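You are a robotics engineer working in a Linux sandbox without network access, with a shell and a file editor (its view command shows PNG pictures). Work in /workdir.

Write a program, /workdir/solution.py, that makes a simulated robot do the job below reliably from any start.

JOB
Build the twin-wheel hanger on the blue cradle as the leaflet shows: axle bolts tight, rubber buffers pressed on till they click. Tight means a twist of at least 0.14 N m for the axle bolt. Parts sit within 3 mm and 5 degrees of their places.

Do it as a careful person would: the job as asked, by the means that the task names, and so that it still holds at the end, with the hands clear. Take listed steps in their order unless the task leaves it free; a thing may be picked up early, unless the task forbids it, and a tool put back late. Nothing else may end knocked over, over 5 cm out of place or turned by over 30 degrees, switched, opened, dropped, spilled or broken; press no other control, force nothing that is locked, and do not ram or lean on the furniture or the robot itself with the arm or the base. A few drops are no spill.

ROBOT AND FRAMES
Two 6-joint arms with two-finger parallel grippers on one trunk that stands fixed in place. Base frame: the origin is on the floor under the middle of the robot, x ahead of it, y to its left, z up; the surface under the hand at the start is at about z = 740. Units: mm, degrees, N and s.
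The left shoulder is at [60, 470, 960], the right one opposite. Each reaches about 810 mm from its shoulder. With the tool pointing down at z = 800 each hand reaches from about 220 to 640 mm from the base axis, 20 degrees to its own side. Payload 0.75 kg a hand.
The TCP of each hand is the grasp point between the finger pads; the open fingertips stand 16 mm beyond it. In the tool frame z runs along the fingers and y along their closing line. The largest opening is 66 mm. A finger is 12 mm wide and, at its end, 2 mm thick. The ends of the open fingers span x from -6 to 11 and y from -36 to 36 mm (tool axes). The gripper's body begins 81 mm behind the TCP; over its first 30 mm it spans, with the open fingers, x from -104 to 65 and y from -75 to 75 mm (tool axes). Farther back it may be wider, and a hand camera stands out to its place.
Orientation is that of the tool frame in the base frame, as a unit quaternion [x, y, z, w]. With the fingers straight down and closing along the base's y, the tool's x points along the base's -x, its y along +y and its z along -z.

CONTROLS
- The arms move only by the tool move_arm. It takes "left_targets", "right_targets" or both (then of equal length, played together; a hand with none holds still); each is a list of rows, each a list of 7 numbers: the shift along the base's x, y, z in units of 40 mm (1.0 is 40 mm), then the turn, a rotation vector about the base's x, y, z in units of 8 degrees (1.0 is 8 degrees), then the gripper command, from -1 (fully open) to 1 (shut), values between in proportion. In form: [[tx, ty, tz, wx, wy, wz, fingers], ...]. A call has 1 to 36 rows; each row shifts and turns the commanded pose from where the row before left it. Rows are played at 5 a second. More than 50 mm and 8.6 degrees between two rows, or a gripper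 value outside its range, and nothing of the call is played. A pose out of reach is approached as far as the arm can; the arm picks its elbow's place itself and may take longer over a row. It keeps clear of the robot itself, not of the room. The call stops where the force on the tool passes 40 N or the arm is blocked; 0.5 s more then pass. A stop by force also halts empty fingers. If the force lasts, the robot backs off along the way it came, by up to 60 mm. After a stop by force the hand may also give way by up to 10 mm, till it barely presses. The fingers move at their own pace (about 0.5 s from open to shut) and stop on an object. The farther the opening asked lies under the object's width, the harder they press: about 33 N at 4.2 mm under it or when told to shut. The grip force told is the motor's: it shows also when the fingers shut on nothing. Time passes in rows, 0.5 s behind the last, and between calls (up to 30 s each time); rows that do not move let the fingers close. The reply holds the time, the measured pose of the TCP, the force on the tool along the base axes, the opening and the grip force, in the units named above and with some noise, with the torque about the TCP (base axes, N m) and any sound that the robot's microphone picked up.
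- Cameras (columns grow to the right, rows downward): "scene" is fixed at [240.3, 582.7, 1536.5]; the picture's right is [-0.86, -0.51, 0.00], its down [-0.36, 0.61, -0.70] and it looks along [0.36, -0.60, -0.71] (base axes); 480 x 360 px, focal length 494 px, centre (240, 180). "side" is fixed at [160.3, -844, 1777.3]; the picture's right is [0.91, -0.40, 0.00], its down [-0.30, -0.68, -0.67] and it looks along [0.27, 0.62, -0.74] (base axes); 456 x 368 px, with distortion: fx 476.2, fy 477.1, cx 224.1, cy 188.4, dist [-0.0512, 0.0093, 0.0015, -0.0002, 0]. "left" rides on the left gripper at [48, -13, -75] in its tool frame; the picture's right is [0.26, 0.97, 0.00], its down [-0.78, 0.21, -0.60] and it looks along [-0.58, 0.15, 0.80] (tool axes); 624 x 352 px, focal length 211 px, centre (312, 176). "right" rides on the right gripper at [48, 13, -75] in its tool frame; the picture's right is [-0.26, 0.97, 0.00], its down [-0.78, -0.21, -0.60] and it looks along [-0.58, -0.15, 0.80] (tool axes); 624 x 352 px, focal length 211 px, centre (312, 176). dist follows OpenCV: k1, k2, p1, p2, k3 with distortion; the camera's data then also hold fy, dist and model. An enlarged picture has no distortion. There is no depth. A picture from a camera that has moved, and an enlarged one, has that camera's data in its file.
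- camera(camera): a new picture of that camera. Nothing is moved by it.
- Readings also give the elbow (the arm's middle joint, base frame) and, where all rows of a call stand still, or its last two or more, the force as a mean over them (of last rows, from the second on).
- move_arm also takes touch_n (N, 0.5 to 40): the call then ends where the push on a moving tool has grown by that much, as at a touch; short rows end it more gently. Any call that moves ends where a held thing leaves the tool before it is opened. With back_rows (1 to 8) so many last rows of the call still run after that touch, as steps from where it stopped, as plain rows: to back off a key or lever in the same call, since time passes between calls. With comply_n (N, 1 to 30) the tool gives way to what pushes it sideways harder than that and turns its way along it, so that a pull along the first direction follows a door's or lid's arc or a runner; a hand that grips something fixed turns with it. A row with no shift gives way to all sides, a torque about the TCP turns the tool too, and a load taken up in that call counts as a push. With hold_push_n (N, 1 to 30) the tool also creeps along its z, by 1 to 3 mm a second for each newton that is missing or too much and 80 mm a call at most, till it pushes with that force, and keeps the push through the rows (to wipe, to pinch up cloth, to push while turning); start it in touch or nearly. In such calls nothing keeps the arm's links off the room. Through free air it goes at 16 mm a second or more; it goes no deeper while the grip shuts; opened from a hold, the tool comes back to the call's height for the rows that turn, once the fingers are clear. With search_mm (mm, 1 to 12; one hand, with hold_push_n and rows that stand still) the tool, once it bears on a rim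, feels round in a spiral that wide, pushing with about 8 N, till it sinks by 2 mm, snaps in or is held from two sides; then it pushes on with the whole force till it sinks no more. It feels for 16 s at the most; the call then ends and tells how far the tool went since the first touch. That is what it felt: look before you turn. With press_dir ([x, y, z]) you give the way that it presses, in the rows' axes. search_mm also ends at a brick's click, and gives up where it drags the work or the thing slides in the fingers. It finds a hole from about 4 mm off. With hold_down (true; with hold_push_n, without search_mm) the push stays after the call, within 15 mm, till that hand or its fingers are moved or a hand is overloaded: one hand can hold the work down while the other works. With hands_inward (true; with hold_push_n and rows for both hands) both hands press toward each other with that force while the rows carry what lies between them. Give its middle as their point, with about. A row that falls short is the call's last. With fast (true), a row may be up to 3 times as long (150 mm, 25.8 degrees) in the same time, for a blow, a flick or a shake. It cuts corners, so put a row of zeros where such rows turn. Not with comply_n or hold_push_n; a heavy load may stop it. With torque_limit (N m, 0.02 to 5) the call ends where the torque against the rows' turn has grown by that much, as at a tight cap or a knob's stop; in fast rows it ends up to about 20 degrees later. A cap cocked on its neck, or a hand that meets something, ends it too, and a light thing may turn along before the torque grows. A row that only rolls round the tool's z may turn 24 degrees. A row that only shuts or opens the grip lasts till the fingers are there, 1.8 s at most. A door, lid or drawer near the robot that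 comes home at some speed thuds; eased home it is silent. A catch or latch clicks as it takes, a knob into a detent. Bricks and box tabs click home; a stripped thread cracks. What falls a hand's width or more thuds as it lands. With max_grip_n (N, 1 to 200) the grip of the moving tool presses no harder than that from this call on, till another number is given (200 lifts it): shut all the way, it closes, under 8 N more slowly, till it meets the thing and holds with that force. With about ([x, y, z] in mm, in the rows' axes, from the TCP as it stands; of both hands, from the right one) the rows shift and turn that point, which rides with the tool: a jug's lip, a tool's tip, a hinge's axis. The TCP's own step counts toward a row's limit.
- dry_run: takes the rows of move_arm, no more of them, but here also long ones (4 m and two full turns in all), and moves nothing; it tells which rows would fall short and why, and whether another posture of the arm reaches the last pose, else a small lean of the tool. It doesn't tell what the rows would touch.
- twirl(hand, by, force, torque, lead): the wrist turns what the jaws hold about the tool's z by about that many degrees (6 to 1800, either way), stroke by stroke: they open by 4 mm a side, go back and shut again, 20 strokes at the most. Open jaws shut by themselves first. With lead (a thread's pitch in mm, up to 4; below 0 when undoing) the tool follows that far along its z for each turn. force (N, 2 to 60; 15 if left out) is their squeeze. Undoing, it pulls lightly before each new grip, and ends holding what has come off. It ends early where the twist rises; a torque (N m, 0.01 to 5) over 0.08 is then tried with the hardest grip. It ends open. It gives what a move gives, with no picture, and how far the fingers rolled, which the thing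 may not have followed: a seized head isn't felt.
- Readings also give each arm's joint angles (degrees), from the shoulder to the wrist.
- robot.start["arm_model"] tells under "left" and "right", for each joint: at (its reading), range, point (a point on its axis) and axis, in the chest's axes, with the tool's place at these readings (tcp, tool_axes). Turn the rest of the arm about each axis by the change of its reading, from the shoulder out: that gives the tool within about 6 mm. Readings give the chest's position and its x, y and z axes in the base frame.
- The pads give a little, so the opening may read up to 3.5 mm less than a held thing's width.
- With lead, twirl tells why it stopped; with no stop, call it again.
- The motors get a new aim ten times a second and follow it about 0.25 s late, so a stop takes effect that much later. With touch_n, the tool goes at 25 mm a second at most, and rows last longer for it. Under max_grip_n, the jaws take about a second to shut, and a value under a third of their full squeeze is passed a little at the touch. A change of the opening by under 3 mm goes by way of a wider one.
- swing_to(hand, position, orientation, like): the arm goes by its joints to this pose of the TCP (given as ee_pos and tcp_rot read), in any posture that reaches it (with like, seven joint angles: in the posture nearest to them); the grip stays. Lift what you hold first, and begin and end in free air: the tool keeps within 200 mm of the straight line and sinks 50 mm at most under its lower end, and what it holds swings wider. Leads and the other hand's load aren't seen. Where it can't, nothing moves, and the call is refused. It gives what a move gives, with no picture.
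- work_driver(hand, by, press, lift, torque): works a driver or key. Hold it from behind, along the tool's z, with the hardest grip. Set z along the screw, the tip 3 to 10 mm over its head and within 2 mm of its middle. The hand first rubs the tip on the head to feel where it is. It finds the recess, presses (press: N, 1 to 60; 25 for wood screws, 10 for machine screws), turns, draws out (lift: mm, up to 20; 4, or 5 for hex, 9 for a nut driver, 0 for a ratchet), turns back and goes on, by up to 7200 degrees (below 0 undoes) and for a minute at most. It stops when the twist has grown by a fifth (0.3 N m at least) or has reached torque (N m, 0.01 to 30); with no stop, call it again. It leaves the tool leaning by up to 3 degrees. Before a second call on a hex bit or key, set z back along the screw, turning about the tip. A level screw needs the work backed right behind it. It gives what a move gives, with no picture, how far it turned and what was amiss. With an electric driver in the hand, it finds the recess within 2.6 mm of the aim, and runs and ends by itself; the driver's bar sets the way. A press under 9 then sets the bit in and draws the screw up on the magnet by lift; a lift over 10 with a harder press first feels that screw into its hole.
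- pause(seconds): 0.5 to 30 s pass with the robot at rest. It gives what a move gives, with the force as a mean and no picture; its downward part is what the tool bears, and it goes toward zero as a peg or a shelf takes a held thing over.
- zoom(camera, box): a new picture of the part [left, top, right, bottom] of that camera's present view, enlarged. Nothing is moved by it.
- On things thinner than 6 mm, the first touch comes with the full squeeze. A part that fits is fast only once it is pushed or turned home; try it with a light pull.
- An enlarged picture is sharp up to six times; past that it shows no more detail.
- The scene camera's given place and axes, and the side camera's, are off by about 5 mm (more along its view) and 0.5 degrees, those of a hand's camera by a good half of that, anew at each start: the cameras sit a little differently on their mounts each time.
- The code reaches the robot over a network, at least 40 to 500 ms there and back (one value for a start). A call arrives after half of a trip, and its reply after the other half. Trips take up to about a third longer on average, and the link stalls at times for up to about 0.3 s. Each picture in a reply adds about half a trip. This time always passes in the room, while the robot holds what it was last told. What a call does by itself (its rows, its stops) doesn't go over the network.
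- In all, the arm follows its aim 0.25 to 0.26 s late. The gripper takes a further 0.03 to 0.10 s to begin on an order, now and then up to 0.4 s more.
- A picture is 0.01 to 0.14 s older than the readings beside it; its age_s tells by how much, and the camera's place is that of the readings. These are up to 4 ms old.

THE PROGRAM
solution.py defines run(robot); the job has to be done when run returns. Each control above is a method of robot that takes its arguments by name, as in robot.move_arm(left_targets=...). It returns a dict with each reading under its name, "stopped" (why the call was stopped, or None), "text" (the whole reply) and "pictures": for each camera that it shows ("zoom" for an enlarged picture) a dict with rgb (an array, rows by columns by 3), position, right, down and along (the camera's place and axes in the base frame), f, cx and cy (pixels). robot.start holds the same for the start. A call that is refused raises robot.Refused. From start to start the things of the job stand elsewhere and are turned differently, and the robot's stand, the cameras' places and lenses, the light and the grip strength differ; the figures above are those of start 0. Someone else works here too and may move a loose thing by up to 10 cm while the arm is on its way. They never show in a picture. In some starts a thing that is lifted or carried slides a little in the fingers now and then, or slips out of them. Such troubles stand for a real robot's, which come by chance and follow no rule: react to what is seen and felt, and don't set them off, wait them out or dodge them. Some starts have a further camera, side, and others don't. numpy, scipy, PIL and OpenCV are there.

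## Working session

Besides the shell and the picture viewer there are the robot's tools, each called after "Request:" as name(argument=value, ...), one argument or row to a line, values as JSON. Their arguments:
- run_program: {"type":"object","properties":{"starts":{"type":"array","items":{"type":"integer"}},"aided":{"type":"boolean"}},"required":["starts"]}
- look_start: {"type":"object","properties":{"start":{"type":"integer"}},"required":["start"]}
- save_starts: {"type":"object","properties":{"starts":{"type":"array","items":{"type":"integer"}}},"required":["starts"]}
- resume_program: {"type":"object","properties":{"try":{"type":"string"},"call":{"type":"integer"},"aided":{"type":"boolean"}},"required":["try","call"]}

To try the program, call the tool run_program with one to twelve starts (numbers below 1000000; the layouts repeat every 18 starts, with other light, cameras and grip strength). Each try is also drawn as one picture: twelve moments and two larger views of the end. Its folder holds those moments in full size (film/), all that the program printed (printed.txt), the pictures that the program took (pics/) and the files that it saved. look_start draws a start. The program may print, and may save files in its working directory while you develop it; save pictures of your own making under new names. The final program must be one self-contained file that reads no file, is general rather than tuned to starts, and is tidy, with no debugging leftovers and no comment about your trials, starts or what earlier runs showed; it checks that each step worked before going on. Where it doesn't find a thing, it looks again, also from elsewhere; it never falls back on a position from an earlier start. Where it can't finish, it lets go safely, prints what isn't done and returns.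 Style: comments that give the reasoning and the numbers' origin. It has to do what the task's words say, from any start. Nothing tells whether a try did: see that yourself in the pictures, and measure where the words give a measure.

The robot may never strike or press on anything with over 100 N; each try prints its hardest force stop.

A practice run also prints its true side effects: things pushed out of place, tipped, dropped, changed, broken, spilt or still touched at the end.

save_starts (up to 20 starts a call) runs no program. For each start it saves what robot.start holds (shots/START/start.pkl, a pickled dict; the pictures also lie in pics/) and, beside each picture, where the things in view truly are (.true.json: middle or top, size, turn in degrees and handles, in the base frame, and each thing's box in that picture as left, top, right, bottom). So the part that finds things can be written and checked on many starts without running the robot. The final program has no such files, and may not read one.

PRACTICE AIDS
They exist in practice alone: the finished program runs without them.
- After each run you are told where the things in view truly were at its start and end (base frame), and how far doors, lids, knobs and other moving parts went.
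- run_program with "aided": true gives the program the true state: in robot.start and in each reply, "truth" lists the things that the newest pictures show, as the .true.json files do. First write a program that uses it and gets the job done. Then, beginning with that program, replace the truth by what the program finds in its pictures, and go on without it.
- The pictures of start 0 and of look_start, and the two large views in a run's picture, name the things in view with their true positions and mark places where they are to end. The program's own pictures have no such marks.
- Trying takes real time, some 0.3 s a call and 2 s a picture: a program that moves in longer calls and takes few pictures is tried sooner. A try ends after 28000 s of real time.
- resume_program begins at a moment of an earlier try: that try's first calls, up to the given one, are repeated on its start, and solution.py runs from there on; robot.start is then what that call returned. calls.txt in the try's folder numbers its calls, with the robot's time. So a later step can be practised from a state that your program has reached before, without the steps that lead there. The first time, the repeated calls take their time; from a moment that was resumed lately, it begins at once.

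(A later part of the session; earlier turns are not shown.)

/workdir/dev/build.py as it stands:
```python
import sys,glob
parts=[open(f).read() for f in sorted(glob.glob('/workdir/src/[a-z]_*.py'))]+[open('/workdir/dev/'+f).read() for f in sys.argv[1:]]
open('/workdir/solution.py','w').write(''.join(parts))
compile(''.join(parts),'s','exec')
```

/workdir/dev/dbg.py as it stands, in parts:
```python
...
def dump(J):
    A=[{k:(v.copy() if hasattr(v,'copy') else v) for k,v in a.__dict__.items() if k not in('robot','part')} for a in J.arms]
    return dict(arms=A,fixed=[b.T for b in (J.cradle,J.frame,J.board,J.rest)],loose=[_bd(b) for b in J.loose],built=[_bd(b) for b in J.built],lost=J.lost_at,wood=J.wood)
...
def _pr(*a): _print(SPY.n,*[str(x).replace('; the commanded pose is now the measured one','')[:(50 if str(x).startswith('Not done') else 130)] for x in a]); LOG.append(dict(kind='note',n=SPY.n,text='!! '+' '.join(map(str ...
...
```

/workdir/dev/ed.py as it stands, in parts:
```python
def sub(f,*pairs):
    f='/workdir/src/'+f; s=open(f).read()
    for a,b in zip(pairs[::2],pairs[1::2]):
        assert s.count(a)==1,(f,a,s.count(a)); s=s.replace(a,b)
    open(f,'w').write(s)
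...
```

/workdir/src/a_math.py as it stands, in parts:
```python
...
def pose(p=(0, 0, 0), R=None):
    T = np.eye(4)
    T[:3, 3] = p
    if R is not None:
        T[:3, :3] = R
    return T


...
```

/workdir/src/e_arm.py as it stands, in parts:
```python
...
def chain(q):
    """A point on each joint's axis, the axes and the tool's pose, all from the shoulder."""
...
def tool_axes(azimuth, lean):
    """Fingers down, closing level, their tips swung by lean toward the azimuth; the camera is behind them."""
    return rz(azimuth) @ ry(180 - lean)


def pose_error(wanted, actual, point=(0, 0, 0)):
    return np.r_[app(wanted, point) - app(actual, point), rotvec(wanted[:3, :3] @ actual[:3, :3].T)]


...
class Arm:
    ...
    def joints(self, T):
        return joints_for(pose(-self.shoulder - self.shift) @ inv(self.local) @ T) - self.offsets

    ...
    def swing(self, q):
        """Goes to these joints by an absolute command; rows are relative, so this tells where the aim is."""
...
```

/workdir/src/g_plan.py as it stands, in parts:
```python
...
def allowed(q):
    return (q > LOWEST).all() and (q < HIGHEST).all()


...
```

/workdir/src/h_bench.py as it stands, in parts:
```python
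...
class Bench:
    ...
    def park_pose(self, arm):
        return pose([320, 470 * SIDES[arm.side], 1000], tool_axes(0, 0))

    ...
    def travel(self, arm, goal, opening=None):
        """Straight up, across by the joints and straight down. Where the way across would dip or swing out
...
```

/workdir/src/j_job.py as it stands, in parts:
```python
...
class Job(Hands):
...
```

View /workdir/dev/m.png

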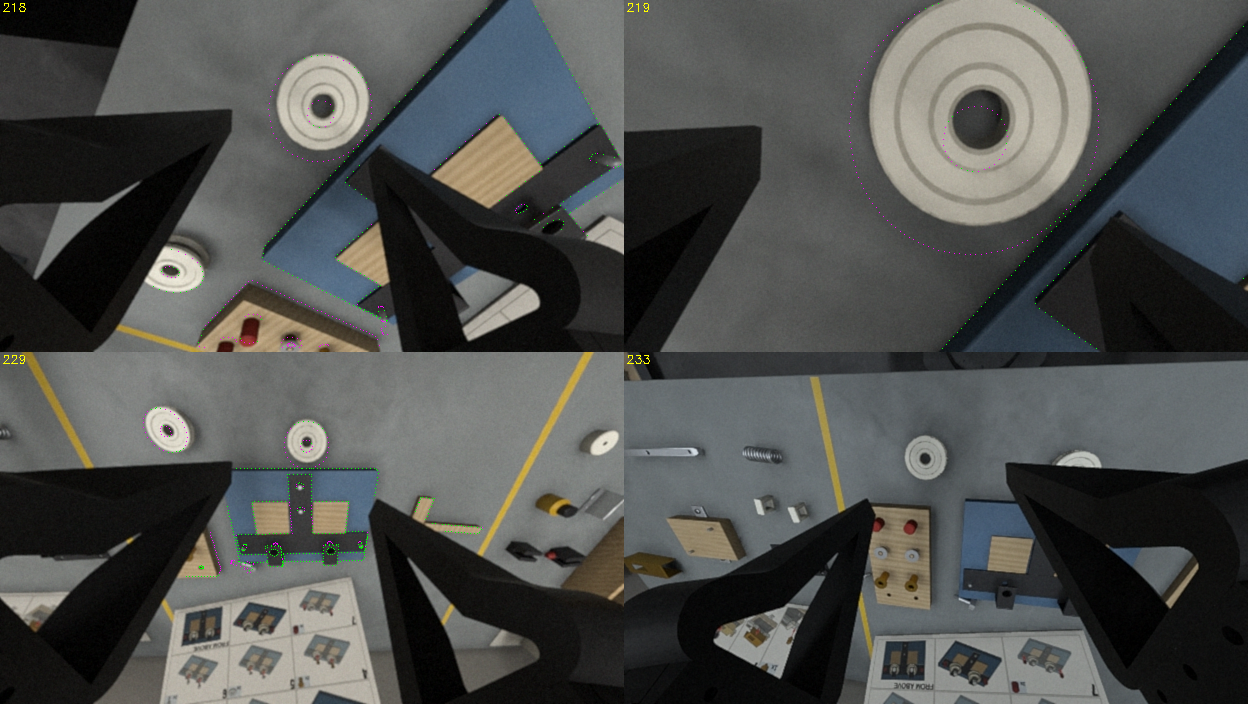

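```bash
cd /workdir; cat src/f_find.py src/d_things.py
```

```text
# ----------------------------------------------------------------------------------------------
# Finding things: patches of the right colour and shape in a map of the bench give first guesses
# ----------------------------------------------------------------------------------------------

CELL = 3.0
GRID = np.stack(np.meshgrid(np.arange(200, 800, CELL), np.arange(-600, 600, CELL), [0.0], indexing='ij'), -1)[:, :, 0]


def ramp(x, zero, one):
    return np.clip((x - zero) / (one - zero), 0, 1)


def bench_map(view, z):
    """The view's tones as if everything lay at this height, and where it shows the bench at all."""
    picture = view.pictures[0]
    uv = view.project(GRID + z * UP)
    return picture.sample(picture.tones, uv), picture.shows(uv) & (app(inv(view.T), GRID + z * UP)[..., 2] > 0)


def likeness(t, material):
    """From 0 to 1, how much tones (taken against the bench's grey) look like a material."""
    light, warm, purple = np.moveaxis(t, -1, 0)
    plain = ramp(abs(warm), 0.45, 0.3)
    return dict(blue=ramp(warm, -0.25, -0.5), dark=ramp(light - 2 * purple, -0.15, -0.45) * plain,
                white=ramp(light, 0.15, 0.3) * plain, zinc=ramp(light, -0.05, 0.15) * ramp(abs(warm), 0.3, 0.15),
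                wood=ramp(warm, 0.25, 0.4) * ramp(warm, 1.3, 1.05), red=ramp(purple, 0.4, 0.8) * ramp(warm, 0.4, 0.8),
                brass=ramp(warm, 1.0, 1.4) * ramp(purple, 0.2, 0))[material]


def footprint(body, yaw):
    """A template: positive where the body shows its main material from above, negative in a band round it."""
    reach, band = (15, 7) if isinstance(body, Part) else (50, 9)
    xy = np.stack(np.meshgrid(*[np.arange(-reach, reach + 1) * CELL] * 2, [0.0], indexing='ij'), -1).reshape(-1, 3)
    eye = 1e5 * UP
    depth, seen = cast([Body('', body.shapes, body.hiding, pose(R=rz(yaw)))], eye, unit(xy - eye))
    inside = (seen == body.shapes[0].material).reshape(2 * reach + 1, -1)
    covered = np.isfinite(depth).reshape(inside.shape).astype(np.uint8)
    around = cv2.dilate(covered, np.ones((band, band))) > covered
    return np.float32(inside / inside.sum() - around / around.sum())


def open_map(view, z, known):
    """Tones against the bench's grey, and the cells that are in view and not taken by known things."""
    t, seen = bench_map(view, z)
    taken = np.zeros(seen.shape, np.uint8)
    taken[seen] = cast(known, view.p, unit(GRID[seen] + z * UP - view.p))[0] < np.inf
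    return t - view.grey, seen & (cv2.dilate(taken, np.ones((3, 3))) == 0)


def apart(found, distance):
    """The best of the scored places, best first, less those that lie near a better one."""
    best = []
    for guess in sorted(found, key=lambda g: -g[0]):
        if all(norm(guess[1] - other[1]) > distance for other in best):
            best.append(guess)
    return best


def votes(view, body, z, known):
    """For each cell 0.5 if it shows the body's main material, -0.5 if it doesn't, and 0 if it is hidden."""
    t, free = open_map(view, z, known)
    return np.float32((likeness(t, list(COLOURS)[body.shapes[0].material]) - 0.5) * free)


def best_places(vote, templates, z, least):
    """Where the templates, one for each yaw, collect the most votes: score (1 at best), place and yaw."""
    scores = np.array([cv2.filter2D(vote, -1, template, borderType=cv2.BORDER_CONSTANT) for template in templates.values()])
    score = scores.max(0)
    tops = np.argwhere((score == cv2.dilate(score, np.ones((9, 9)))) & (score > least))
    return apart([(score[i, j], GRID[i, j] + z * UP, list(templates)[scores[:, i, j].argmax()]) for i, j in tops], 20)


def matches(view, body, z, yaws, known):
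    return best_places(votes(view, body, z, known), {yaw: footprint(body, yaw) for yaw in yaws}, z, 0.35)


def specks(view, known):
    """Steel has no colour of its own. It shows as a speck of light and dark, as big as a bolt, on plain bench."""
    z = BENCH + 8
    t, free = open_map(view, z, known)
    around = cv2.medianBlur(np.uint8(np.clip(128 + 80 * t[..., 0], 0, 255)), 15) / 80 - 1.6
    free &= (abs(t[..., 1]) < 0.4) & (norm(GRID[..., :2] - view.p[:2], axis=-1) < 1.3 * (view.p[2] - z))
    contrast, found = abs(t[..., 0] - around) * free, []
    for level in (0.07, 0.11, 0.17, 0.25):
        mask = cv2.morphologyEx(np.uint8(contrast > level), cv2.MORPH_CLOSE, np.ones((3, 3)))
        mask = cv2.morphologyEx(mask, cv2.MORPH_OPEN, np.ones((2, 2)))
        for contour in cv2.findContours(cv2.dilate(mask, np.ones((3, 3))), cv2.RETR_EXTERNAL, cv2.CHAIN_APPROX_NONE)[0]:
            (j, i), size, _ = cv2.minAreaRect(contour)
            width, length = (np.sort(size) - 1) * CELL
            speck = cv2.drawContours(np.zeros_like(mask), [contour], 0, 1, -1)
            ring = (cv2.dilate(speck, np.ones((7, 7))) > speck) & free
            if 28 < length < 62 and 9 < width < 38 and ring.any() and -0.6 < np.median(t[ring, 0]) < 0.3:
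                alone = 1 - np.sqrt((contrast[ring] ** 2).mean() / (contrast[speck & mask > 0] ** 2).mean())
                found.append((alone * np.exp(-((length - 44) / 14) ** 2 - ((width - 22) / 12) ** 2), GRID[round(i), round(j)] + z * UP, 0))
    return apart([guess for guess in found if guess[0] > 0.15], 25)


def match_bolt(view, place, floor, known):
    """The poses of a lying bolt near a place that look most like the picture, each with its correlation.

    A bolt's outline is faint against the bench, but its shading is steady: bright steel is the lighter, the
    higher the ray points that it mirrors. That is drawn for each heading and slid over the picture."""
    bolt, picture, step, half = Part('bolt'), view.pictures[-1], 0.8, 38
    X = place + np.stack(np.meshgrid(*[np.arange(-70, 71) * step] * 2, [0.0]), -1)[:, :, 0] @ turn_onto(UP, view.p - place).T
    rays, uv = unit(X - view.p), view.project(X, picture)
    t = picture.sample(cv2.GaussianBlur(picture.tones, (0, 0), 0.4 * step * picture.f / norm(view.p - place)), uv) - view.grey

    def grown(mask, mm):
        return cv2.distanceTransform(np.uint8(~mask), cv2.DIST_L2, 3) * step <= mm

    def detail(image, valid):
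        blurred = [cv2.GaussianBlur(np.float32(x), (0, 0), 4 / step) for x in (image * valid, valid)]
        return np.float32(np.clip(image - blurred[0] / (blurred[1] + 1e-3), -0.4, 0.4) * valid)

    others = np.isfinite(cast(known, view.p, rays.reshape(-1, 3))[0]).reshape(uv.shape[:2]) & (floor < BENCH + 1)
    plain = picture.shows(uv) & ~grown(others, 1.5) & ~grown(abs(t[..., 1]) > 0.45, 1)
    seen = detail(t[..., 0], plain)
    found, middle = [], rays[70 - half:71 + half, 70 - half:71 + half]
    for yaw in range(0, 360, 10):
        bolt.T = pose([*place[:2], floor]) @ bolt.resting(80, yaw)
        depth = cast([bolt], view.p, middle.reshape(-1, 3))[0].reshape(middle.shape[:2])
        own = np.isfinite(depth)
        normals = unit(np.cross(*np.gradient(middle * np.where(own, depth, depth[own].max())[..., None], axis=(0, 1))))
        mirrored = middle[..., 2] - 2 * (middle * normals).sum(-1) * normals[..., 2]
        drawn = np.where(own, 0.28 * mirrored - 0.2 + 0.6 * np.maximum(mirrored, 0) ** 4, -0.15 * grown(own, 2.5))
        window = np.float32(grown(own, 9))
        drawn = detail(cv2.GaussianBlur(drawn, (0, 0), 0.6), np.ones_like(own))
        slide = lambda image, template: cv2.matchTemplate(image, template, cv2.TM_CCORR)
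        score = slide(seen, drawn) / np.sqrt((slide(seen ** 2, window) + 1) * (drawn ** 2).sum())
        i, j = np.unravel_index(score.argmax(), score.shape)
        ray = rays[i + half, j + half]
        found.append((score[i, j], pose(view.p + ray * (place[2] - view.p[2]) / ray[2] - place) @ bolt.T))
    tops = [this for i, this in enumerate(found) if this[0] >= max(found[i - 1][0], found[(i + 1) % len(found)][0], 0.25)]
    return sorted(tops, key=lambda top: -top[0])[:4]


# ----------------------------------------------------------------------------------------------
# The things of the job. Sizes were measured in enlarged pictures; each origin is on the underside.
# ----------------------------------------------------------------------------------------------

BENCH = 740.0
CRADLE_TOP, REST_TOP = 16.0, 12.0
PINS, PIN_TOP = (-25.0, -67.0), 10.0         # x on the cradle; height over its top
FRAME_SEAT = pose([45.0, 0, CRADLE_TOP])    # the frame's origin (middle of its crossbar) on the cradle
PLATE, FORK_UNDER, FORK_TOP, STUD_TOP = 4.0, 24.0, 27.5, 17.0
AXLE_Y, STUD_Y = 50.0, 106.0
FRAME_WEIGHT_AT = (-12.0, 0.0)              # from the sizes of its plates
SIDES = dict(left=1, right=-1)


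def make_cradle():
    z = CRADLE_TOP
    shapes = [box(-89.7, 89.7, -121.8, 121.8, 0.5, z, 'blue')]
    shapes += [box(-40, 21, s * 21.1, s * 79.2, z + 0.5, z + PLATE + 0.3, 'wood') for s in (1, -1)]
    shapes += [Cylinder(x, 0, 2.8, z + PIN_TOP - 0.1, z + PIN_TOP, 'steel', (False, True)) for x in PINS]
    return Body('cradle', shapes, [Cylinder(x, 0, 4.8, z, z + PIN_TOP - 3, 'steel') for x in PINS])


def make_frame():
    shapes = [box(-22, 22, -118, 118, 0, PLATE, 'dark'), box(-130, -22, -18, 18, 0, PLATE, 'dark')]
    shapes += [Spot(x - FRAME_SEAT[0, 3], 0, 5.9, PLATE, 'steel') for x in PINS]
    for s in (1, -1):
        y0, y1 = s * AXLE_Y - 13, s * AXLE_Y + 13
        shapes += [box(-12.8, 32.7, y0, y1, FORK_UNDER, FORK_TOP, 'dark', True), box(29, 32.7, y0, y1, 0, FORK_UNDER, 'dark'),
                   box(22, 29, y0, y1, 0, PLATE, 'dark'), Spot(0, s * AXLE_Y, 7.55, FORK_TOP, 'steel'),
                   Spot(0, s * AXLE_Y, 4.5, PLATE, 'hole'), Cylinder(0, s * STUD_Y, 3, PLATE, STUD_TOP - 1, 'steel')]
    frame = Body('frame', shapes)
    frame.centre, frame.radius = np.array([-40, 0, 10]), 110
    frame.corners = np.array([(x, s * y, 0) for x, y in ((-130, 18), (-22, 118), (22, 118), (33, 63)) for s in (1, -1)])
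    frame.underside = np.array([(x, y, 0) for x0, x1, half in ((-22, 22, 118), (-130, -22, 18))
                                for x in np.linspace(x0, x1, (x1 - x0) // 7 + 2) for y in np.linspace(-half, half, half // 4 + 2)])
    return frame


def make_rest():
    """The wooden T that the frame starts on. Its sides lie in shadow, so only its top is measured."""
    bars = (44.5, 68.5, -55, 55), (-68.5, 44.5, -7, 7)
    return Body('rest', [box(*bar, REST_TOP - 0.1, REST_TOP, 'wood', True) for bar in bars], [box(*bar, 0, REST_TOP - 0.1, 'wood') for bar in bars])


# Where the small parts stand on their board: x along it and the height of their undersides.
ON_BOARD, BOARD_ROWS = dict(bush=(25, 20), washer=(-25, 29), buffer=(-75, 20)), (26, -26)


def make_board():
    shapes = [box(-100, 100, -52, 52, 0, 20, 'wood')] + [Spot(75, y, 4.1, 20, 'hole') for y in BOARD_ROWS]
    x, z = ON_BOARD['washer']
    return Body('board', shapes, [Cylinder(x, y, 9, 20, z, 'wood') for y in BOARD_ROWS])


PART_NAMES = ('wheel', 'bush', 'washer', 'bolt', 'buffer')


def hexagon(across_flats, z):
    return [(*rz(30 + 60 * k)[:2, 0] * across_flats / 2 / np.cos(30 * RAD), z) for k in range(6)]


class Part(Body):
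    """A round part, upright when its z points up. The fingers hold it at the height grip, where it is
    width wide, and reach below under that height. Rests gives each tilt at which it can lie on a floor,
    with the height of its origin then."""

    def __init__(self, name):
        self.rests = dict(bush={0: 0, 78: 5.7, 180: 27}, bolt={80: 3.8}, buffer={0: 0, 90: 9}).get(name, {0: 0})
        if name == 'wheel':         # the upper lip of the grooved rim
            self.height, self.grip, self.width, self.below = 18.0, 16.5, 56.0, 10.0
            shapes = [Cylinder(0, 0, 28, 15, 17, 'white', (False, True), True), Spot(0, 0, 7.2, 17, 'hole')]
            hiding = [Cylinder(0, 0, 24, 3, 15, 'white'), Cylinder(0, 0, 28, 0, 3, 'white')]
        elif name == 'bush':        # the flange
            self.height, self.grip, self.width, self.below = 27.0, 25.5, 22.0, 4.5
            shapes = [Cylinder(0, 0, 11, 24, 27, 'brass', creases=True), Cylinder(0, 0, 7, 2, 24, 'brass', (False, False)),
                      Cylinder(0, 0, 5.6, 0, 2, 'brass', (True, False)), Spot(0, 0, 5.3, 27, 'brass')]
            hiding = []
        elif name == 'washer':
            self.height, self.grip, self.width, self.below = 2.0, 1.0, 22.0, 4.2
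            shapes, hiding = [Cylinder(0, 0, 11, 0, 2, 'zinc'), Spot(0, 0, 4.3, 2, 'hole')], []
        elif name == 'bolt':        # the head, across its corners
            self.height, self.grip, self.width, self.below = 42.0, 36.0, 22.0, 4.0
            shapes = [Hull(hexagon(19, 30.5) + hexagon(19, 41.2), 'steel', True), Cylinder(0, 0, 4, 0.6, 30.5, 'steel', (False, False)),
                      Cylinder(0, 0, 3.5, 0, 0.6, 'steel', (True, False))]
            hiding = []
        else:
            self.height, self.grip, self.width, self.below = 19.0, 13.0, 18.0, 6.0
            shapes, hiding = [Cylinder(0, 0, 9, 0, 18, 'red')], []      # its rounded top looks 1 mm lower
        super().__init__(name, shapes, hiding)
        self.centre, self.radius = self.height / 2 * UP, max(self.width, self.height) / 2
        self.corners = np.array(hexagon(self.width, 0) + hexagon(self.width, self.height))

    def resting(self, tilt, yaw):
        """Its pose at rest on a floor at z = 0, its middle over the origin and its top tilted toward the yaw."""
        R = rz(yaw) @ ry(tilt)
        return pose([*(-R[:2, 2] * self.height / 2), self.rests[tilt]], R)


# Cross-sections of a finger in the tool's frame: z, then x from and to, and y from and to, counted from
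# half the opening. The first two span its wedge, whose inner face falls back by 4.6 degrees.
TIP_Z, TIP_X = 16.0, (-2.2, 7.7)
FINGER_WEDGE = [(TIP_Z, *TIP_X, 0.15, 1.8), (-58, -25.7, 23.3, 6.15, 31.8)]
FINGER_ROOT = [(-40, -21, 21, 4, 26), (-47, -23, 27, 4, 28), (-53, -25, 30, 4, 30), (-80, -25, 30, 4, 38)]


def make_fingers(opening, tool):
    def hull(sections, side):
        return Hull([(x, side * y, z) for z, x0, x1, y0, y1 in sections for x in (x0, x1) for y in (y0, y1)], 'black')
    return [Body('finger', [hull(FINGER_WEDGE, s)], [hull(FINGER_ROOT, s)], tool @ pose([0, s * opening / 2, 0])) for s in (1, -1)]
```

```bash
cd /workdir; cat src/a_math.py src/b_shapes.py src/c_vision.py
```

```text
from copy import copy
from functools import lru_cache, partial
from itertools import product

import cv2
import numpy as np
from scipy.optimize import linprog
from scipy.spatial import ConvexHull
from scipy.spatial.transform import Rotation


# ----------------------------------------------------------------------------------------------
# Poses (4 x 4 matrices, mm and degrees)
# ----------------------------------------------------------------------------------------------

UP = np.array([0.0, 0.0, 1.0])
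RAD = np.pi / 180
norm = np.linalg.norm


def unit(v):
    v = np.asarray(v, float)
    return v / np.maximum(norm(v, axis=-1, keepdims=True), 1e-12)


def rot(v):
    return Rotation.from_rotvec(np.array(v, float), degrees=True).as_matrix()


def rotvec(R):
    return Rotation.from_matrix(np.array(R)).as_rotvec(degrees=True)


def rx(a):
    c, s = np.cos(a * RAD), np.sin(a * RAD)
    return np.array([[1, 0, 0], [0, c, -s], [0, s, c]])


def ry(a):
    c, s = np.cos(a * RAD), np.sin(a * RAD)
    return np.array([[c, 0, s], [0, 1, 0], [-s, 0, c]])


def rz(a):
    c, s = np.cos(a * RAD), np.sin(a * RAD)
    return np.array([[c, -s, 0], [s, c, 0], [0, 0, 1]])


def pose(p=(0, 0, 0), R=None):
    T = np.eye(4)
    T[:3, 3] = p
    if R is not None:
        T[:3, :3] = R
    return T


def raised(T, height):
    return pose(height * UP) @ T


def level(T, z):
    """The same place and heading, lying level at a height."""
    return pose([*T[:2, 3], z], rz(heading(T[:, 0])))


def inv(T):
    return pose(-T[:3, :3].T @ T[:3, 3], T[:3, :3].T)


def app(T, X):
    return np.asarray(X, float) @ T[:3, :3].T + T[:3, 3]


def about(point, R):
    """The motion that turns everything by R about a point."""
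    point = np.asarray(point, float)
    return pose(point - R @ point, R)


def wrap(a, period=360.0):
    return (a + period / 2) % period - period / 2


def heading(v):
    return np.degrees(np.arctan2(v[1], v[0]))


def angle(a, b):
    return np.degrees(np.arccos(np.clip(unit(a) @ unit(b), -1, 1)))


def turn_onto(a, b):
    """The shortest rotation that takes direction a to direction b."""
    return rot(unit(np.cross(a, b)) * angle(a, b))


# ----------------------------------------------------------------------------------------------
# Shapes: each gives its outline as seen from an eye, where rays hit it and how far points are from it
# ----------------------------------------------------------------------------------------------

# Typical colours. Only the direction of the contrast between two of them is used.
COLOURS = dict(bench=(150, 152, 150), blue=(95, 135, 175), wood=(225, 190, 140), dark=(55, 55, 58),
               brass=(150, 108, 20), red=(175, 45, 40), white=(245, 238, 220), zinc=(205, 205, 208),
               steel=(150, 150, 150), black=(18, 18, 17), hole=(30, 27, 22))
MATERIAL = {name: i for i, name in enumerate(COLOURS)}


def along(a, b, step):
    """Points spread along a straight edge, clear of its corners, with their direction."""
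    n = max(1, int(norm(b - a) / step))
    s = (np.arange(n)[:, None] + 0.5) / n
    return a + s * (b - a), np.tile(unit(b - a), (n, 1))


def circle(centre, radius, step):
    a = np.linspace(0, 2 * np.pi, max(12, int(2 * np.pi * radius / step)), endpoint=False)
    out = np.c_[np.cos(a), np.sin(a), 0 * a]
    return centre + radius * out, np.cross(UP, out), out


class Hull:
    """The convex solid round some corners. With creases, edges between two seen faces count too."""

    def __init__(self, corners, material, creases=False):
        self.corners, self.material, self.creases = np.array(corners, float), MATERIAL[material], creases
        hull = ConvexHull(self.corners)
        planes, face = np.unique(hull.equations.round(5) + 0.0, axis=0, return_inverse=True)
        self.normals, self.offsets, face = planes[:, :3], -planes[:, 3], face.ravel()
        self.edges = []
        for i, triangle in enumerate(hull.simplices):
            for k, j in enumerate(hull.neighbors[i]):
                if face[i] < face[j]:
                    a, b = self.corners[np.delete(triangle, k)]
                    forward = np.cross(b - a, self.corners[triangle[k]] - a) @ self.normals[face[i]] > 0
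                    self.edges.append((*((a, b) if forward else (b, a)), face[i], face[j]))

    def outline(self, eye, step):
        """Edges run anticlockwise round the faces that are turned to the eye."""
        front = self.normals @ eye > self.offsets
        return [along(*((a, b) if front[f] else (b, a)), step) for a, b, f, g in self.edges
                if front[f] != front[g] or (self.creases and front[f])]

    def hit(self, eye, rays):
        slope = rays @ self.normals.T
        t = (self.offsets - self.normals @ eye) / np.where(abs(slope) < 1e-9, 1e-9, slope)
        enter = np.where(slope < 0, t, -np.inf).max(1)
        leave = np.where(slope >= 0, t, np.inf).min(1)
        return np.where((enter < leave) & (enter > 0), enter, np.inf)

    def gap(self, X):
        return (X @ self.normals.T - self.offsets).max(1)


def box(x0, x1, y0, y1, z0, z1, material, creases=False):
    return Hull(list(product((x0, x1), (y0, y1), (z0, z1))), material, creases)


class Cylinder:
    """An upright cylinder; ends tells which of its two rims are sharp enough to be measured."""

    def __init__(self, x, y, radius, z0, z1, material, ends=(True, True), creases=False):
        self.centre, self.radius, self.z0, self.z1 = np.array([x, y, 0.0]), radius, z0, z1
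        self.material, self.ends, self.creases = MATERIAL[material], ends, creases

    def outline(self, eye, step):
        edges = []
        for z, sign, sharp in ((self.z0, -1, self.ends[0]), (self.z1, 1, self.ends[1])):
            X, T, out = circle(self.centre + z * UP, self.radius, step)
            wall, face = ((eye - X) * out).sum(1) > 0, sign * (eye[2] - z) > 0
            keep = ((wall != face) | (self.creases and face)) & sharp
            edges.append((X[keep], T[keep] * (sign if face else -sign)))
        d = (eye - self.centre)[:2]
        if norm(d) > 1.3 * self.radius:
            for sign in (1, -1):
                p = self.centre + rz(heading(d) + sign * np.degrees(np.arccos(self.radius / norm(d))))[:, 0] * self.radius
                edges.append(along(*[p + self.z0 * UP, p + self.z1 * UP][::sign], step))
        return edges

    def hit(self, eye, rays):
        o = (eye - self.centre)[:2]
        a, b = np.maximum((rays[:, :2] ** 2).sum(1), 1e-12), rays[:, :2] @ o
        disc = b * b - a * (o @ o - self.radius ** 2)
        root = np.sqrt(np.maximum(disc, 0))
        tz = (np.array([self.z0, self.z1]) - eye[2]) / np.where(abs(rays[:, 2:]) < 1e-9, 1e-9, rays[:, 2:])
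        enter, leave = np.maximum((-b - root) / a, tz.min(1)), np.minimum((-b + root) / a, tz.max(1))
        return np.where((disc > 0) & (enter < leave) & (enter > 0), enter, np.inf)

    def gap(self, X):
        return np.maximum(norm(X[:, :2] - self.centre[:2], axis=1) - self.radius, np.maximum(self.z0 - X[:, 2], X[:, 2] - self.z1))


class Spot:
    """A round mark on a top face, such as the mouth of a hole."""

    def __init__(self, x, y, radius, z, material):
        self.centre, self.radius, self.material = np.array([x, y, z + 0.02]), radius, MATERIAL[material]
        self.creases = True

    def outline(self, eye, step):
        return [circle(self.centre, self.radius, step)[:2]] if eye[2] > self.centre[2] else []

    def hit(self, eye, rays):
        t = (self.centre[2] - eye[2]) / np.minimum(rays[:, 2], -1e-9)
        inside = norm(eye[:2] + t[:, None] * rays[:, :2] - self.centre[:2], axis=1) < self.radius
        return np.where(inside & (t > 0), t, np.inf)

    def gap(self, X):
        return norm(X - self.centre, axis=1)


class Body:
    """A rigid thing: shapes to be measured, further ones that only hide things, and a pose."""

    def __init__(self, name, shapes, hiding=(), T=None):
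        self.name, self.shapes, self.hiding, self.T = name, list(shapes), list(hiding), T
        self.held, self.centre = False, np.zeros(3)

    @property
    def p(self):
        return self.T[:3, 3]

    @property
    def middle(self):
        return app(self.T, self.centre)

    def outline(self, eye, step):
        local = app(inv(self.T), eye)
        found = [(X, D, np.full(len(X), i)) for i, s in enumerate(self.shapes) for X, D in s.outline(local, step)]
        X, D, index = (np.concatenate(part) for part in zip(*found, (np.zeros((0, 3)), np.zeros((0, 3)), np.zeros(0, int))))
        return app(self.T, X), D @ self.T[:3, :3].T, index

    def gap(self, X):
        """How far the nearest of these points is outside the body (a lower bound; below 0 inside)."""
        local = app(inv(self.T), X)
        return min(shape.gap(local).min() for shape in self.shapes + self.hiding)


def cast(bodies, eye, rays):
    """Distance and material of what each unit ray meets first (the bench if nothing else)."""
    depth, material = np.full(len(rays), np.inf), np.full(len(rays), MATERIAL['bench'])
    for body in bodies:
        local, local_rays = app(inv(body.T), eye), rays @ body.T[:3, :3]
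        for shape in body.shapes + body.hiding:
            t = shape.hit(local, local_rays)
            material[t < depth] = shape.material
            depth = np.minimum(depth, t)
    return depth, material


# ----------------------------------------------------------------------------------------------
# Pictures, and fitting the outlines of known shapes to the edges in them
# ----------------------------------------------------------------------------------------------

def tones(rgb):
    """Log brightness and two log colour ratios: their steps don't change with light or colour cast."""
    r, g, b = np.moveaxis(np.log(np.asarray(rgb, np.float32) + 14), -1, 0)
    return np.stack([(r + 2 * g + b) / 4, 1.4 * (r - b), 1.4 * (r + b - 2 * g)], -1)


def contrast_table():
    """For each inner and outer material the direction of the step across their edge; 0 if unknown."""
    t = tones(list(COLOURS.values())) * [0.5, 1, 1]
    table = unit(t[None] - t[:, None])
    steel = MATERIAL['steel']
    for other, name in enumerate(COLOURS):
        if name in ('blue', 'wood', 'brass', 'red'):
            table[steel, other, 0] = table[other, steel, 0] = 0
        elif name not in ('black', 'hole'):       # bright steel mirrors both light and dark
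            table[steel, other] = table[other, steel] = 0
    return unit(table)


CONTRAST = contrast_table()
FAINT, CLEAR = 0.012, 0.05      # edge strengths (log units a pixel): above the grain, and beyond doubt


class Picture:
    def __init__(self, data):
        self.rgb = np.ascontiguousarray(data['rgb'])
        self.f, self.centre = data['f'], np.array([data['cx'], data['cy']])
        self.size = np.array(self.rgb.shape[1::-1])
        u, _, vt = np.linalg.svd(np.array([data['right'], data['down'], data['along']], float).T)
        self.read = pose(data['position'], u @ vt)      # the camera's pose as the motors tell it
        self.tones = tones(cv2.GaussianBlur(self.rgb.astype(np.float32), (0, 0), 0.7))
        self.blocked = np.zeros(self.rgb.shape[:2], np.uint8)

    def project(self, X):
        return X[..., :2] / np.maximum(X[..., 2:], 1e-3) * self.f + self.centre

    def rays(self, uv):
        n = (np.asarray(uv, float) - self.centre) / self.f
        return unit(np.concatenate([n, np.ones_like(n[..., :1])], -1))

    def sample(self, image, uv):
        uv = (uv - 0.5).astype(np.float32)
        return cv2.remap(image, uv[..., 0], uv[..., 1], cv2.INTER_LINEAR, borderMode=cv2.BORDER_REPLICATE)

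    def shows(self, uv, margin=3, over_fingers=False):
        inside = ((uv > margin) & (uv < self.size - margin)).all(-1)
        col, row = np.moveaxis(np.clip(uv, 0, self.size - 1).astype(int), -1, 0)
        return inside & (over_fingers | (self.blocked[row, col] == 0))


class View:
    """Pictures that one camera took at rest. T is the best guess of that camera's true pose."""

    def __init__(self, picture, T):
        self.pictures, self.T, self.read = [picture], T, picture.read
        self.fingers = []       # posed in the camera's frame

    @property
    def p(self):
        return self.T[:3, 3]

    def camera(self, picture):
        return self.T @ inv(self.read) @ picture.read

    def mask_fingers(self, picture):
        step = 4
        uv = np.stack(np.meshgrid(*[np.arange(step / 2, n, step) for n in picture.size]), -1)
        depth, _ = cast(self.fingers, np.zeros(3), picture.rays(uv.reshape(-1, 2)))
        mask = cv2.resize(np.isfinite(depth).reshape(uv.shape[:2]).astype(np.uint8), picture.rgb.shape[1::-1],
                          interpolation=cv2.INTER_NEAREST)
        picture.blocked = cv2.dilate(mask, np.ones((2 * step + 1, 2 * step + 1), np.uint8))

    def project(self, X, picture=None):
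        picture = picture or self.pictures[0]
        return picture.project(app(inv(self.camera(picture)), X))

    def on_plane(self, uv, z, picture=None):
        picture = picture or self.pictures[0]
        C = self.camera(picture)
        rays = picture.rays(uv) @ C[:3, :3].T
        return C[:3, 3] + rays * ((z - C[2, 3]) / np.minimum(rays[..., 2], -1e-3))[..., None]


class Edges:
    """The visible outline points of one body in one picture."""

    def __init__(self, view, picture, body, scene, spacing=5.0):
        self.view, self.picture, self.body = view, picture, body
        C = view.camera(picture)
        eye = C[:3, 3]
        X, D, index = body.outline(eye, float(np.clip(spacing * norm(body.p - eye) / picture.f, 0.5, 6)))
        Xc = app(inv(C), X)
        uv = picture.project(Xc)
        keep = (Xc[:, 2] > 15) & picture.shows(uv, 3, body.held)
        X, D, Xc, uv, index = X[keep], D[keep], Xc[keep], uv[keep], index[keep]
        run = unit(picture.project(Xc + 0.1 * D @ C[:3, :3]) - uv)
        normal = np.c_[-run[:, 1], run[:, 0]]
        # A ray just inside and one just outside the edge tell if it is hidden, and what lies behind it.
        distance = norm(Xc, axis=1)
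        side = normal * (0.15 * picture.f / distance)[:, None]
        fingers = [Body(f.name, f.shapes, f.hiding, view.T @ f.T) for f in view.fingers if body.held]
        depth, material = cast([body] + [b for b in scene if b is not body] + fingers, eye,
                               picture.rays(np.r_[uv - side, uv + side]) @ C[:3, :3].T)
        (inside, outside), (inner, outer) = depth.reshape(2, -1), material.reshape(2, -1)
        own = np.array([s.material for s in body.shapes])[index]
        creases = np.array([getattr(s, 'creases', False) for s in body.shapes])[index]
        keep = (np.minimum(inside, outside) > distance - 1.5) & (inner == own) & ((outer != own) | creases)
        self.X, self.uv, self.normal, self.index = X[keep], uv[keep], normal[keep], index[keep]
        self.local = app(inv(body.T), self.X)
        self.contrast = CONTRAST[own[keep], outer[keep]]

    def __len__(self):
        return len(self.X)

    def profile(self, reach):
        """Strength of an edge of the expected kind at each pixel step across the outline, and the brightness there."""
        steps = np.arange(-reach - 1, reach + 2.0)
        uv = self.uv[:, None] + steps[:, None] * self.normal[:, None]
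        run = np.c_[self.normal[:, 1], -self.normal[:, 0]][:, None]
        values = sum(self.picture.sample(self.picture.tones, uv + k * run) for k in (-1.3, 0, 1.3)) / 3
        slope = (values[:, 2:] - values[:, :-2]) / 2
        strength = np.where(self.contrast.any(1)[:, None], (slope * self.contrast[:, None]).sum(2), abs(slope[..., 0]))
        return np.maximum(strength, 0) * self.picture.shows(uv[:, 1:-1], 1, self.body.held), np.exp(values[:, 1:-1, 0])

    def peaks(self, reach):
        """The edges in each profile: their places to a fraction of a pixel, and how clear each is. The place
        is taken from the plain brightness, as its logarithm pulls a blurred edge toward the darker side."""
        strength, brightness = self.profile(reach)
        slope, strength = strength * brightness, strength[:, 1:-1]
        left, mid, right = slope[:, :-2], slope[:, 1:-1], slope[:, 2:]
        is_peak = (mid > left) & (mid >= right) & (strength > FAINT)
        place = np.arange(1 - reach, reach) + 0.5 * (left - right) / np.minimum(left - 2 * mid + right, -1e-9) * is_peak
        return place, is_peak * strength / (strength + CLEAR)

    def jacobian(self, freedom):
        """Pixels across the outline for a standard deviation of each of the freedom's six moves."""
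        sign = sum(1 if thing is self.body else -1 if thing is self.view else 0 for thing in freedom.things)
        if sign == 0:
            return np.zeros((len(self), 6))
        C = self.view.camera(self.picture)
        Xc = app(inv(C), self.X)
        g = np.c_[self.normal, -(self.normal * Xc[:, :2]).sum(1) / Xc[:, 2]] * self.picture.f / Xc[:, 2:] @ C[:3, :3].T
        F = freedom.frame
        return sign * np.c_[g @ F[:3, :3], np.cross(self.X - F[:3, 3], g) @ F[:3, :3] * RAD] @ freedom.root


class Freedom:
    """Bodies or views that may move as one, by 3 shifts and 3 turns in a frame's axes. Sigma gives six
    standard deviations or their covariance; after a fit, doubt is the covariance that is left."""

    def __init__(self, things, sigma, frame=None):
        self.things = things if isinstance(things, list) else [things]
        self.doubt = np.diag(np.maximum(sigma, 1e-4) ** 2) if np.ndim(sigma) == 1 else sigma
        self.root = np.linalg.cholesky(self.doubt)
        self.frame = pose(self.things[0].p) if frame is None else frame.copy()
        self.steps = np.zeros(6)        # how far it has moved, in standard deviations

    @property
    def moved(self):
        return self.root @ self.steps

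    def move(self, steps):
        step = self.root @ steps
        shift = self.frame[:3, :3] @ step[:3]
        motion = pose(shift) @ about(self.frame[:3, 3], rot(self.frame[:3, :3] @ step[3:]))
        for thing in self.things:
            thing.T = motion @ thing.T
        self.frame[:3, 3] += shift
        self.steps = self.steps + steps


def stacked(edges, freedoms):
    return np.vstack([np.hstack([e.jacobian(f) for f in freedoms]) for e in edges])


def search(edges, freedoms, reach):
    """Cross-entropy search for the move that lays the most outline on edges, far from the first guess."""
    moved = np.concatenate([f.steps for f in freedoms])
    J = stacked(edges, freedoms)
    strength = np.vstack([e.profile(reach)[0] for e in edges])
    thin = slice(None, None, len(J) // 300 + 1)
    J, strength = J[thin].astype(np.float32), strength[thin]
    strength = np.pad(strength ** 2 / (strength ** 2 + CLEAR ** 2), ((0, 0), (1, 1))).astype(np.float32)
    rng, rows = np.random.default_rng(0), np.arange(len(J))
    draws = rng.normal(size=(3000, len(moved))) - moved
    draws[0] = 0
    for slack in np.geomspace(max(reach / 8, 1.5), 1.0, 7):
        width = 2 * int(slack / 2) + 1
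        wide = cv2.GaussianBlur(cv2.dilate(strength, np.ones((1, width))), (2 * int(2 * slack) + 1, 1), slack * 0.7)
        columns = np.clip(np.rint(draws.astype(np.float32) @ J.T) + reach + 1, 0, 2 * reach + 2).astype(int)
        score = wide[rows, columns].mean(1) - 0.003 * ((draws + moved) ** 2).sum(1)
        best = draws[np.argsort(-score)[:30]]
        # New draws round the best ones, scattered so that the outline moves by about the slack.
        scatter = np.linalg.cholesky(np.linalg.inv(J.T @ J / len(J) / (0.6 * slack) ** 2 + 6 * np.eye(len(moved))))
        draws = np.r_[best, best[rng.integers(0, 30, 900)] + rng.normal(size=(900, len(moved))) @ scatter.T]
    for i, f in enumerate(freedoms):
        f.move(best[0, 6 * i:6 * i + 6])


def fit(views, bodies, freedoms, scene=(), coarse=True):
    """Moves the freedoms till the bodies' outlines lie on the pictures' edges.

    Returns, for each body, the share of its visible outline that was found and the number of points."""
    views = views if isinstance(views, list) else [views]
    scene = list(dict.fromkeys([*bodies, *scene]))

    def outlines():
        found = [Edges(v, p, b, scene) for v in views for p in v.pictures for b in bodies]
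        return [e for e in found if len(e)]

    for scale in (2.5, 0.8) if coarse else ():
        edges = outlines()
        if edges:
            spread = norm(stacked(edges, freedoms), axis=1)
            search(edges, freedoms, int(np.clip(scale * np.percentile(spread, 80), 5, 90)))
    result = {b: (0.0, 0) for b in bodies}
    for gate in (5.0, 3.0, 2.0):
        edges = outlines()
        if not edges:
            break
        J = stacked(edges, freedoms)
        place, clear = map(np.vstack, zip(*(e.peaks(8) for e in edges)))
        moved = np.concatenate([f.steps for f in freedoms])
        step, rows = np.zeros(len(moved)), np.arange(len(J))
        for _ in range(6):
            miss = place - (J @ step)[:, None]
            weight = clear * np.maximum(1 - (miss / gate) ** 2, 0) ** 2
            pick = weight.argmax(1)
            # Neighbouring points share their errors, so each counts as if it were 1.5 pixels unsure.
            w = weight[rows, pick] / 1.5 ** 2
            H = J.T @ (J * w[:, None]) + np.eye(len(moved))
            step = np.linalg.solve(H, J.T @ (w * place[rows, pick]) - moved)
        for i, f in enumerate(freedoms):
            own = slice(6 * i, 6 * i + 6)
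            f.move(step[own])
            f.doubt = f.root @ np.linalg.inv(H)[own, own] @ f.root.T
        good = (abs(miss[rows, pick]) < 1.3) & (clear[rows, pick] > 0.25)
        owner = np.concatenate([np.full(len(e), bodies.index(e.body)) for e in edges])
        result = {b: (float(good[owner == i].sum() / max((owner == i).sum(), 1)), int((owner == i).sum()))
                  for i, b in enumerate(bodies)}
    return result
```

```bash
cd /workdir; exec 2>&1; python3 - <<'E'
exec(open('dev/ed.py').read())
sub('src/b_shapes.py',"""        slope = rays @ self.normals.T
        t = (self.offsets - self.normals @ eye) / np.where(abs(slope) < 1e-9, 1e-9, slope)
""","""        slope = rays @ self.normals.T
        slope[abs(slope) < 1e-9] = 1e-9
        t = (self.offsets - self.normals @ eye) / slope
""")
E
cat dev/ed.py
cat > dev/p_body.py <<'E'
def dev(robot):
    J=Job(robot)
    for arm in J.arms: arm.swing(arm.joints(J.park_pose(arm)))
    arm=J.arms[0]; J.travel(arm,pose([420,150,900],tool_axes(-30,10)))
    out=[]
    for y in (0,120,300):
      for z in (765,850):
        for az in (-90,-60,-30,0,30):
          for lean,flip in ((0,0),(20,0),(40,0),(55,0),(0,1),(20,1),(40,1),(55,1)):
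            if (z>800 or y>200) and lean in (20,55): continue
            R=tool_axes(az,lean) if not flip else tool_axes(az+180,-lean)
            G=pose([420,y,z],R); q=arm.joints(G)
            if not allowed(q): continue
            P=[chain(arm.aim)[2]]+[chain(arm.aim+(q-arm.aim)*s)[2] for s in (0.33,0.66,1)]
            rows=[[*(pose_error(b,a)[:3]/40).tolist(),*(pose_error(b,a)[3:]/8).tolist(),-1.] for a,b in zip(P,P[1:])]
            rows+=[[-8/40,0,0,0,0,0,-1.]]*33
            try: t=robot.dry_run(left_targets=rows)['text']
            except Exception as e: t='EXC '+str(e)
            out.append((y,z,az,lean,flip,G,t))
    pickle.dump(out,open('probe.pkl','wb')); _pr(len(out)); _print(out[0][-1][:1500])
E
python3 dev/build.py dbg.py p_body.py
```

```text
Traceback (most recent call last):
  File "<stdin>", line 2, in <module>
  File "<string>", line 2, in sub
FileNotFoundError: [Errno 2] No such file or directory: '/workdir/src/src/b_shapes.py'
def sub(f,*pairs):
    f='/workdir/src/'+f; s=open(f).read()
    for a,b in zip(pairs[::2],pairs[1::2]):
        assert s.count(a)==1,(f,a,s.count(a)); s=s.replace(a,b)
    open(f,'w').write(s)
def between(f,a,b,new):
    f='/workdir/src/'+f; s=open(f).read(); i=s.index(a); j=s.index(b,i) if b else len(s)
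    open(f,'w').write(s[:i]+new+s[j:])
```

Request:
run_program(
  starts=[165],
)

```text
start 165: the program ran to its end; ended at 41 s after 149 calls; force stops 0; side effects: none; picture: runs/027_start165/film.png
truly, at the start (base frame, mm): hanger frame middle [494.0, 213.0, 766.0], turned -18.0 degrees; nylon wheel middle [313.0, 0.0, 749.0], turned -154.0 degrees; brass bush middle [508.0, -252.0, 773.0], turned -93.0 degrees; axle washer middle [458.0, -249.0, 770.0], turned -93.0 degrees; nylon wheel middle [309.0, -369.0, 749.0], turned -146.0 degrees; brass bush middle [505.0, -304.0, 773.0], turned -93.0 degrees; axle washer middle [455.0, -301.0, 770.0], turned -93.0 degrees; axle bolt middle [494.0, -192.0, 747.0], turned -95.0 degrees; rubber buffer middle [408.0, -246.0, 769.0], turned -93.0 degrees; axle bolt middle [608.0, -166.0, 747.0], turned 102.0 degrees; rubber buffer middle [405.0, -298.0, 769.0], turned -93.0 degrees; nylon guide middle [435.0, -445.0, 753.0], turned -84.0 degrees; axle board middle [481.0, -277.0, 756.0], turned -93.0 degrees; coil spring middle [345.0, -480.0, 751.0], turned -95.0 degrees; nylon guide middle [425.0, -505.0, 753.0], turned -98.0 degrees; frame rest middle [507.0, 231.0, 746.0], turned -174.0 degrees
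truly, at the end (base frame, mm): hanger frame middle [494.0, 213.0, 766.0], turned -18.0 degrees; nylon wheel middle [313.0, 0.0, 749.0], turned -154.0 degrees; brass bush middle [508.0, -252.0, 773.0], turned -93.0 degrees; axle washer middle [458.0, -249.0, 770.0], turned -93.0 degrees; nylon wheel middle [309.0, -369.0, 749.0], turned -146.0 degrees; brass bush middle [505.0, -304.0, 773.0], turned -93.0 degrees; axle washer middle [455.0, -301.0, 770.0], turned -93.0 degrees; axle bolt middle [494.0, -192.0, 747.0], turned -95.0 degrees; rubber buffer middle [408.0, -246.0, 769.0], turned -93.0 degrees; axle bolt middle [608.0, -166.0, 747.0], turned 102.0 degrees; rubber buffer middle [405.0, -298.0, 769.0], turned -93.0 degrees; frame rest middle [507.0, 231.0, 746.0], turned -174.0 degrees; coil spring middle [345.0, -480.0, 751.0], turned -95.0 degrees; nylon guide middle [425.0, -505.0, 753.0], turned -98.0 degrees; nylon guide middle [435.0, -445.0, 753.0], turned -84.0 degrees; wax pot middle [460.0, 385.0, 763.0], turned -90.0 degrees
149 146
left hand would fall short: row 26, 27, 28, 29, 30, 31, 32, 33, 34, 35, 36 (row 26: the arm would meet the robot's body; short by 3.0 mm and 0.0 degrees; no clear posture reaches the last pose from here)
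149 calls 149 sim 7 real 84
```

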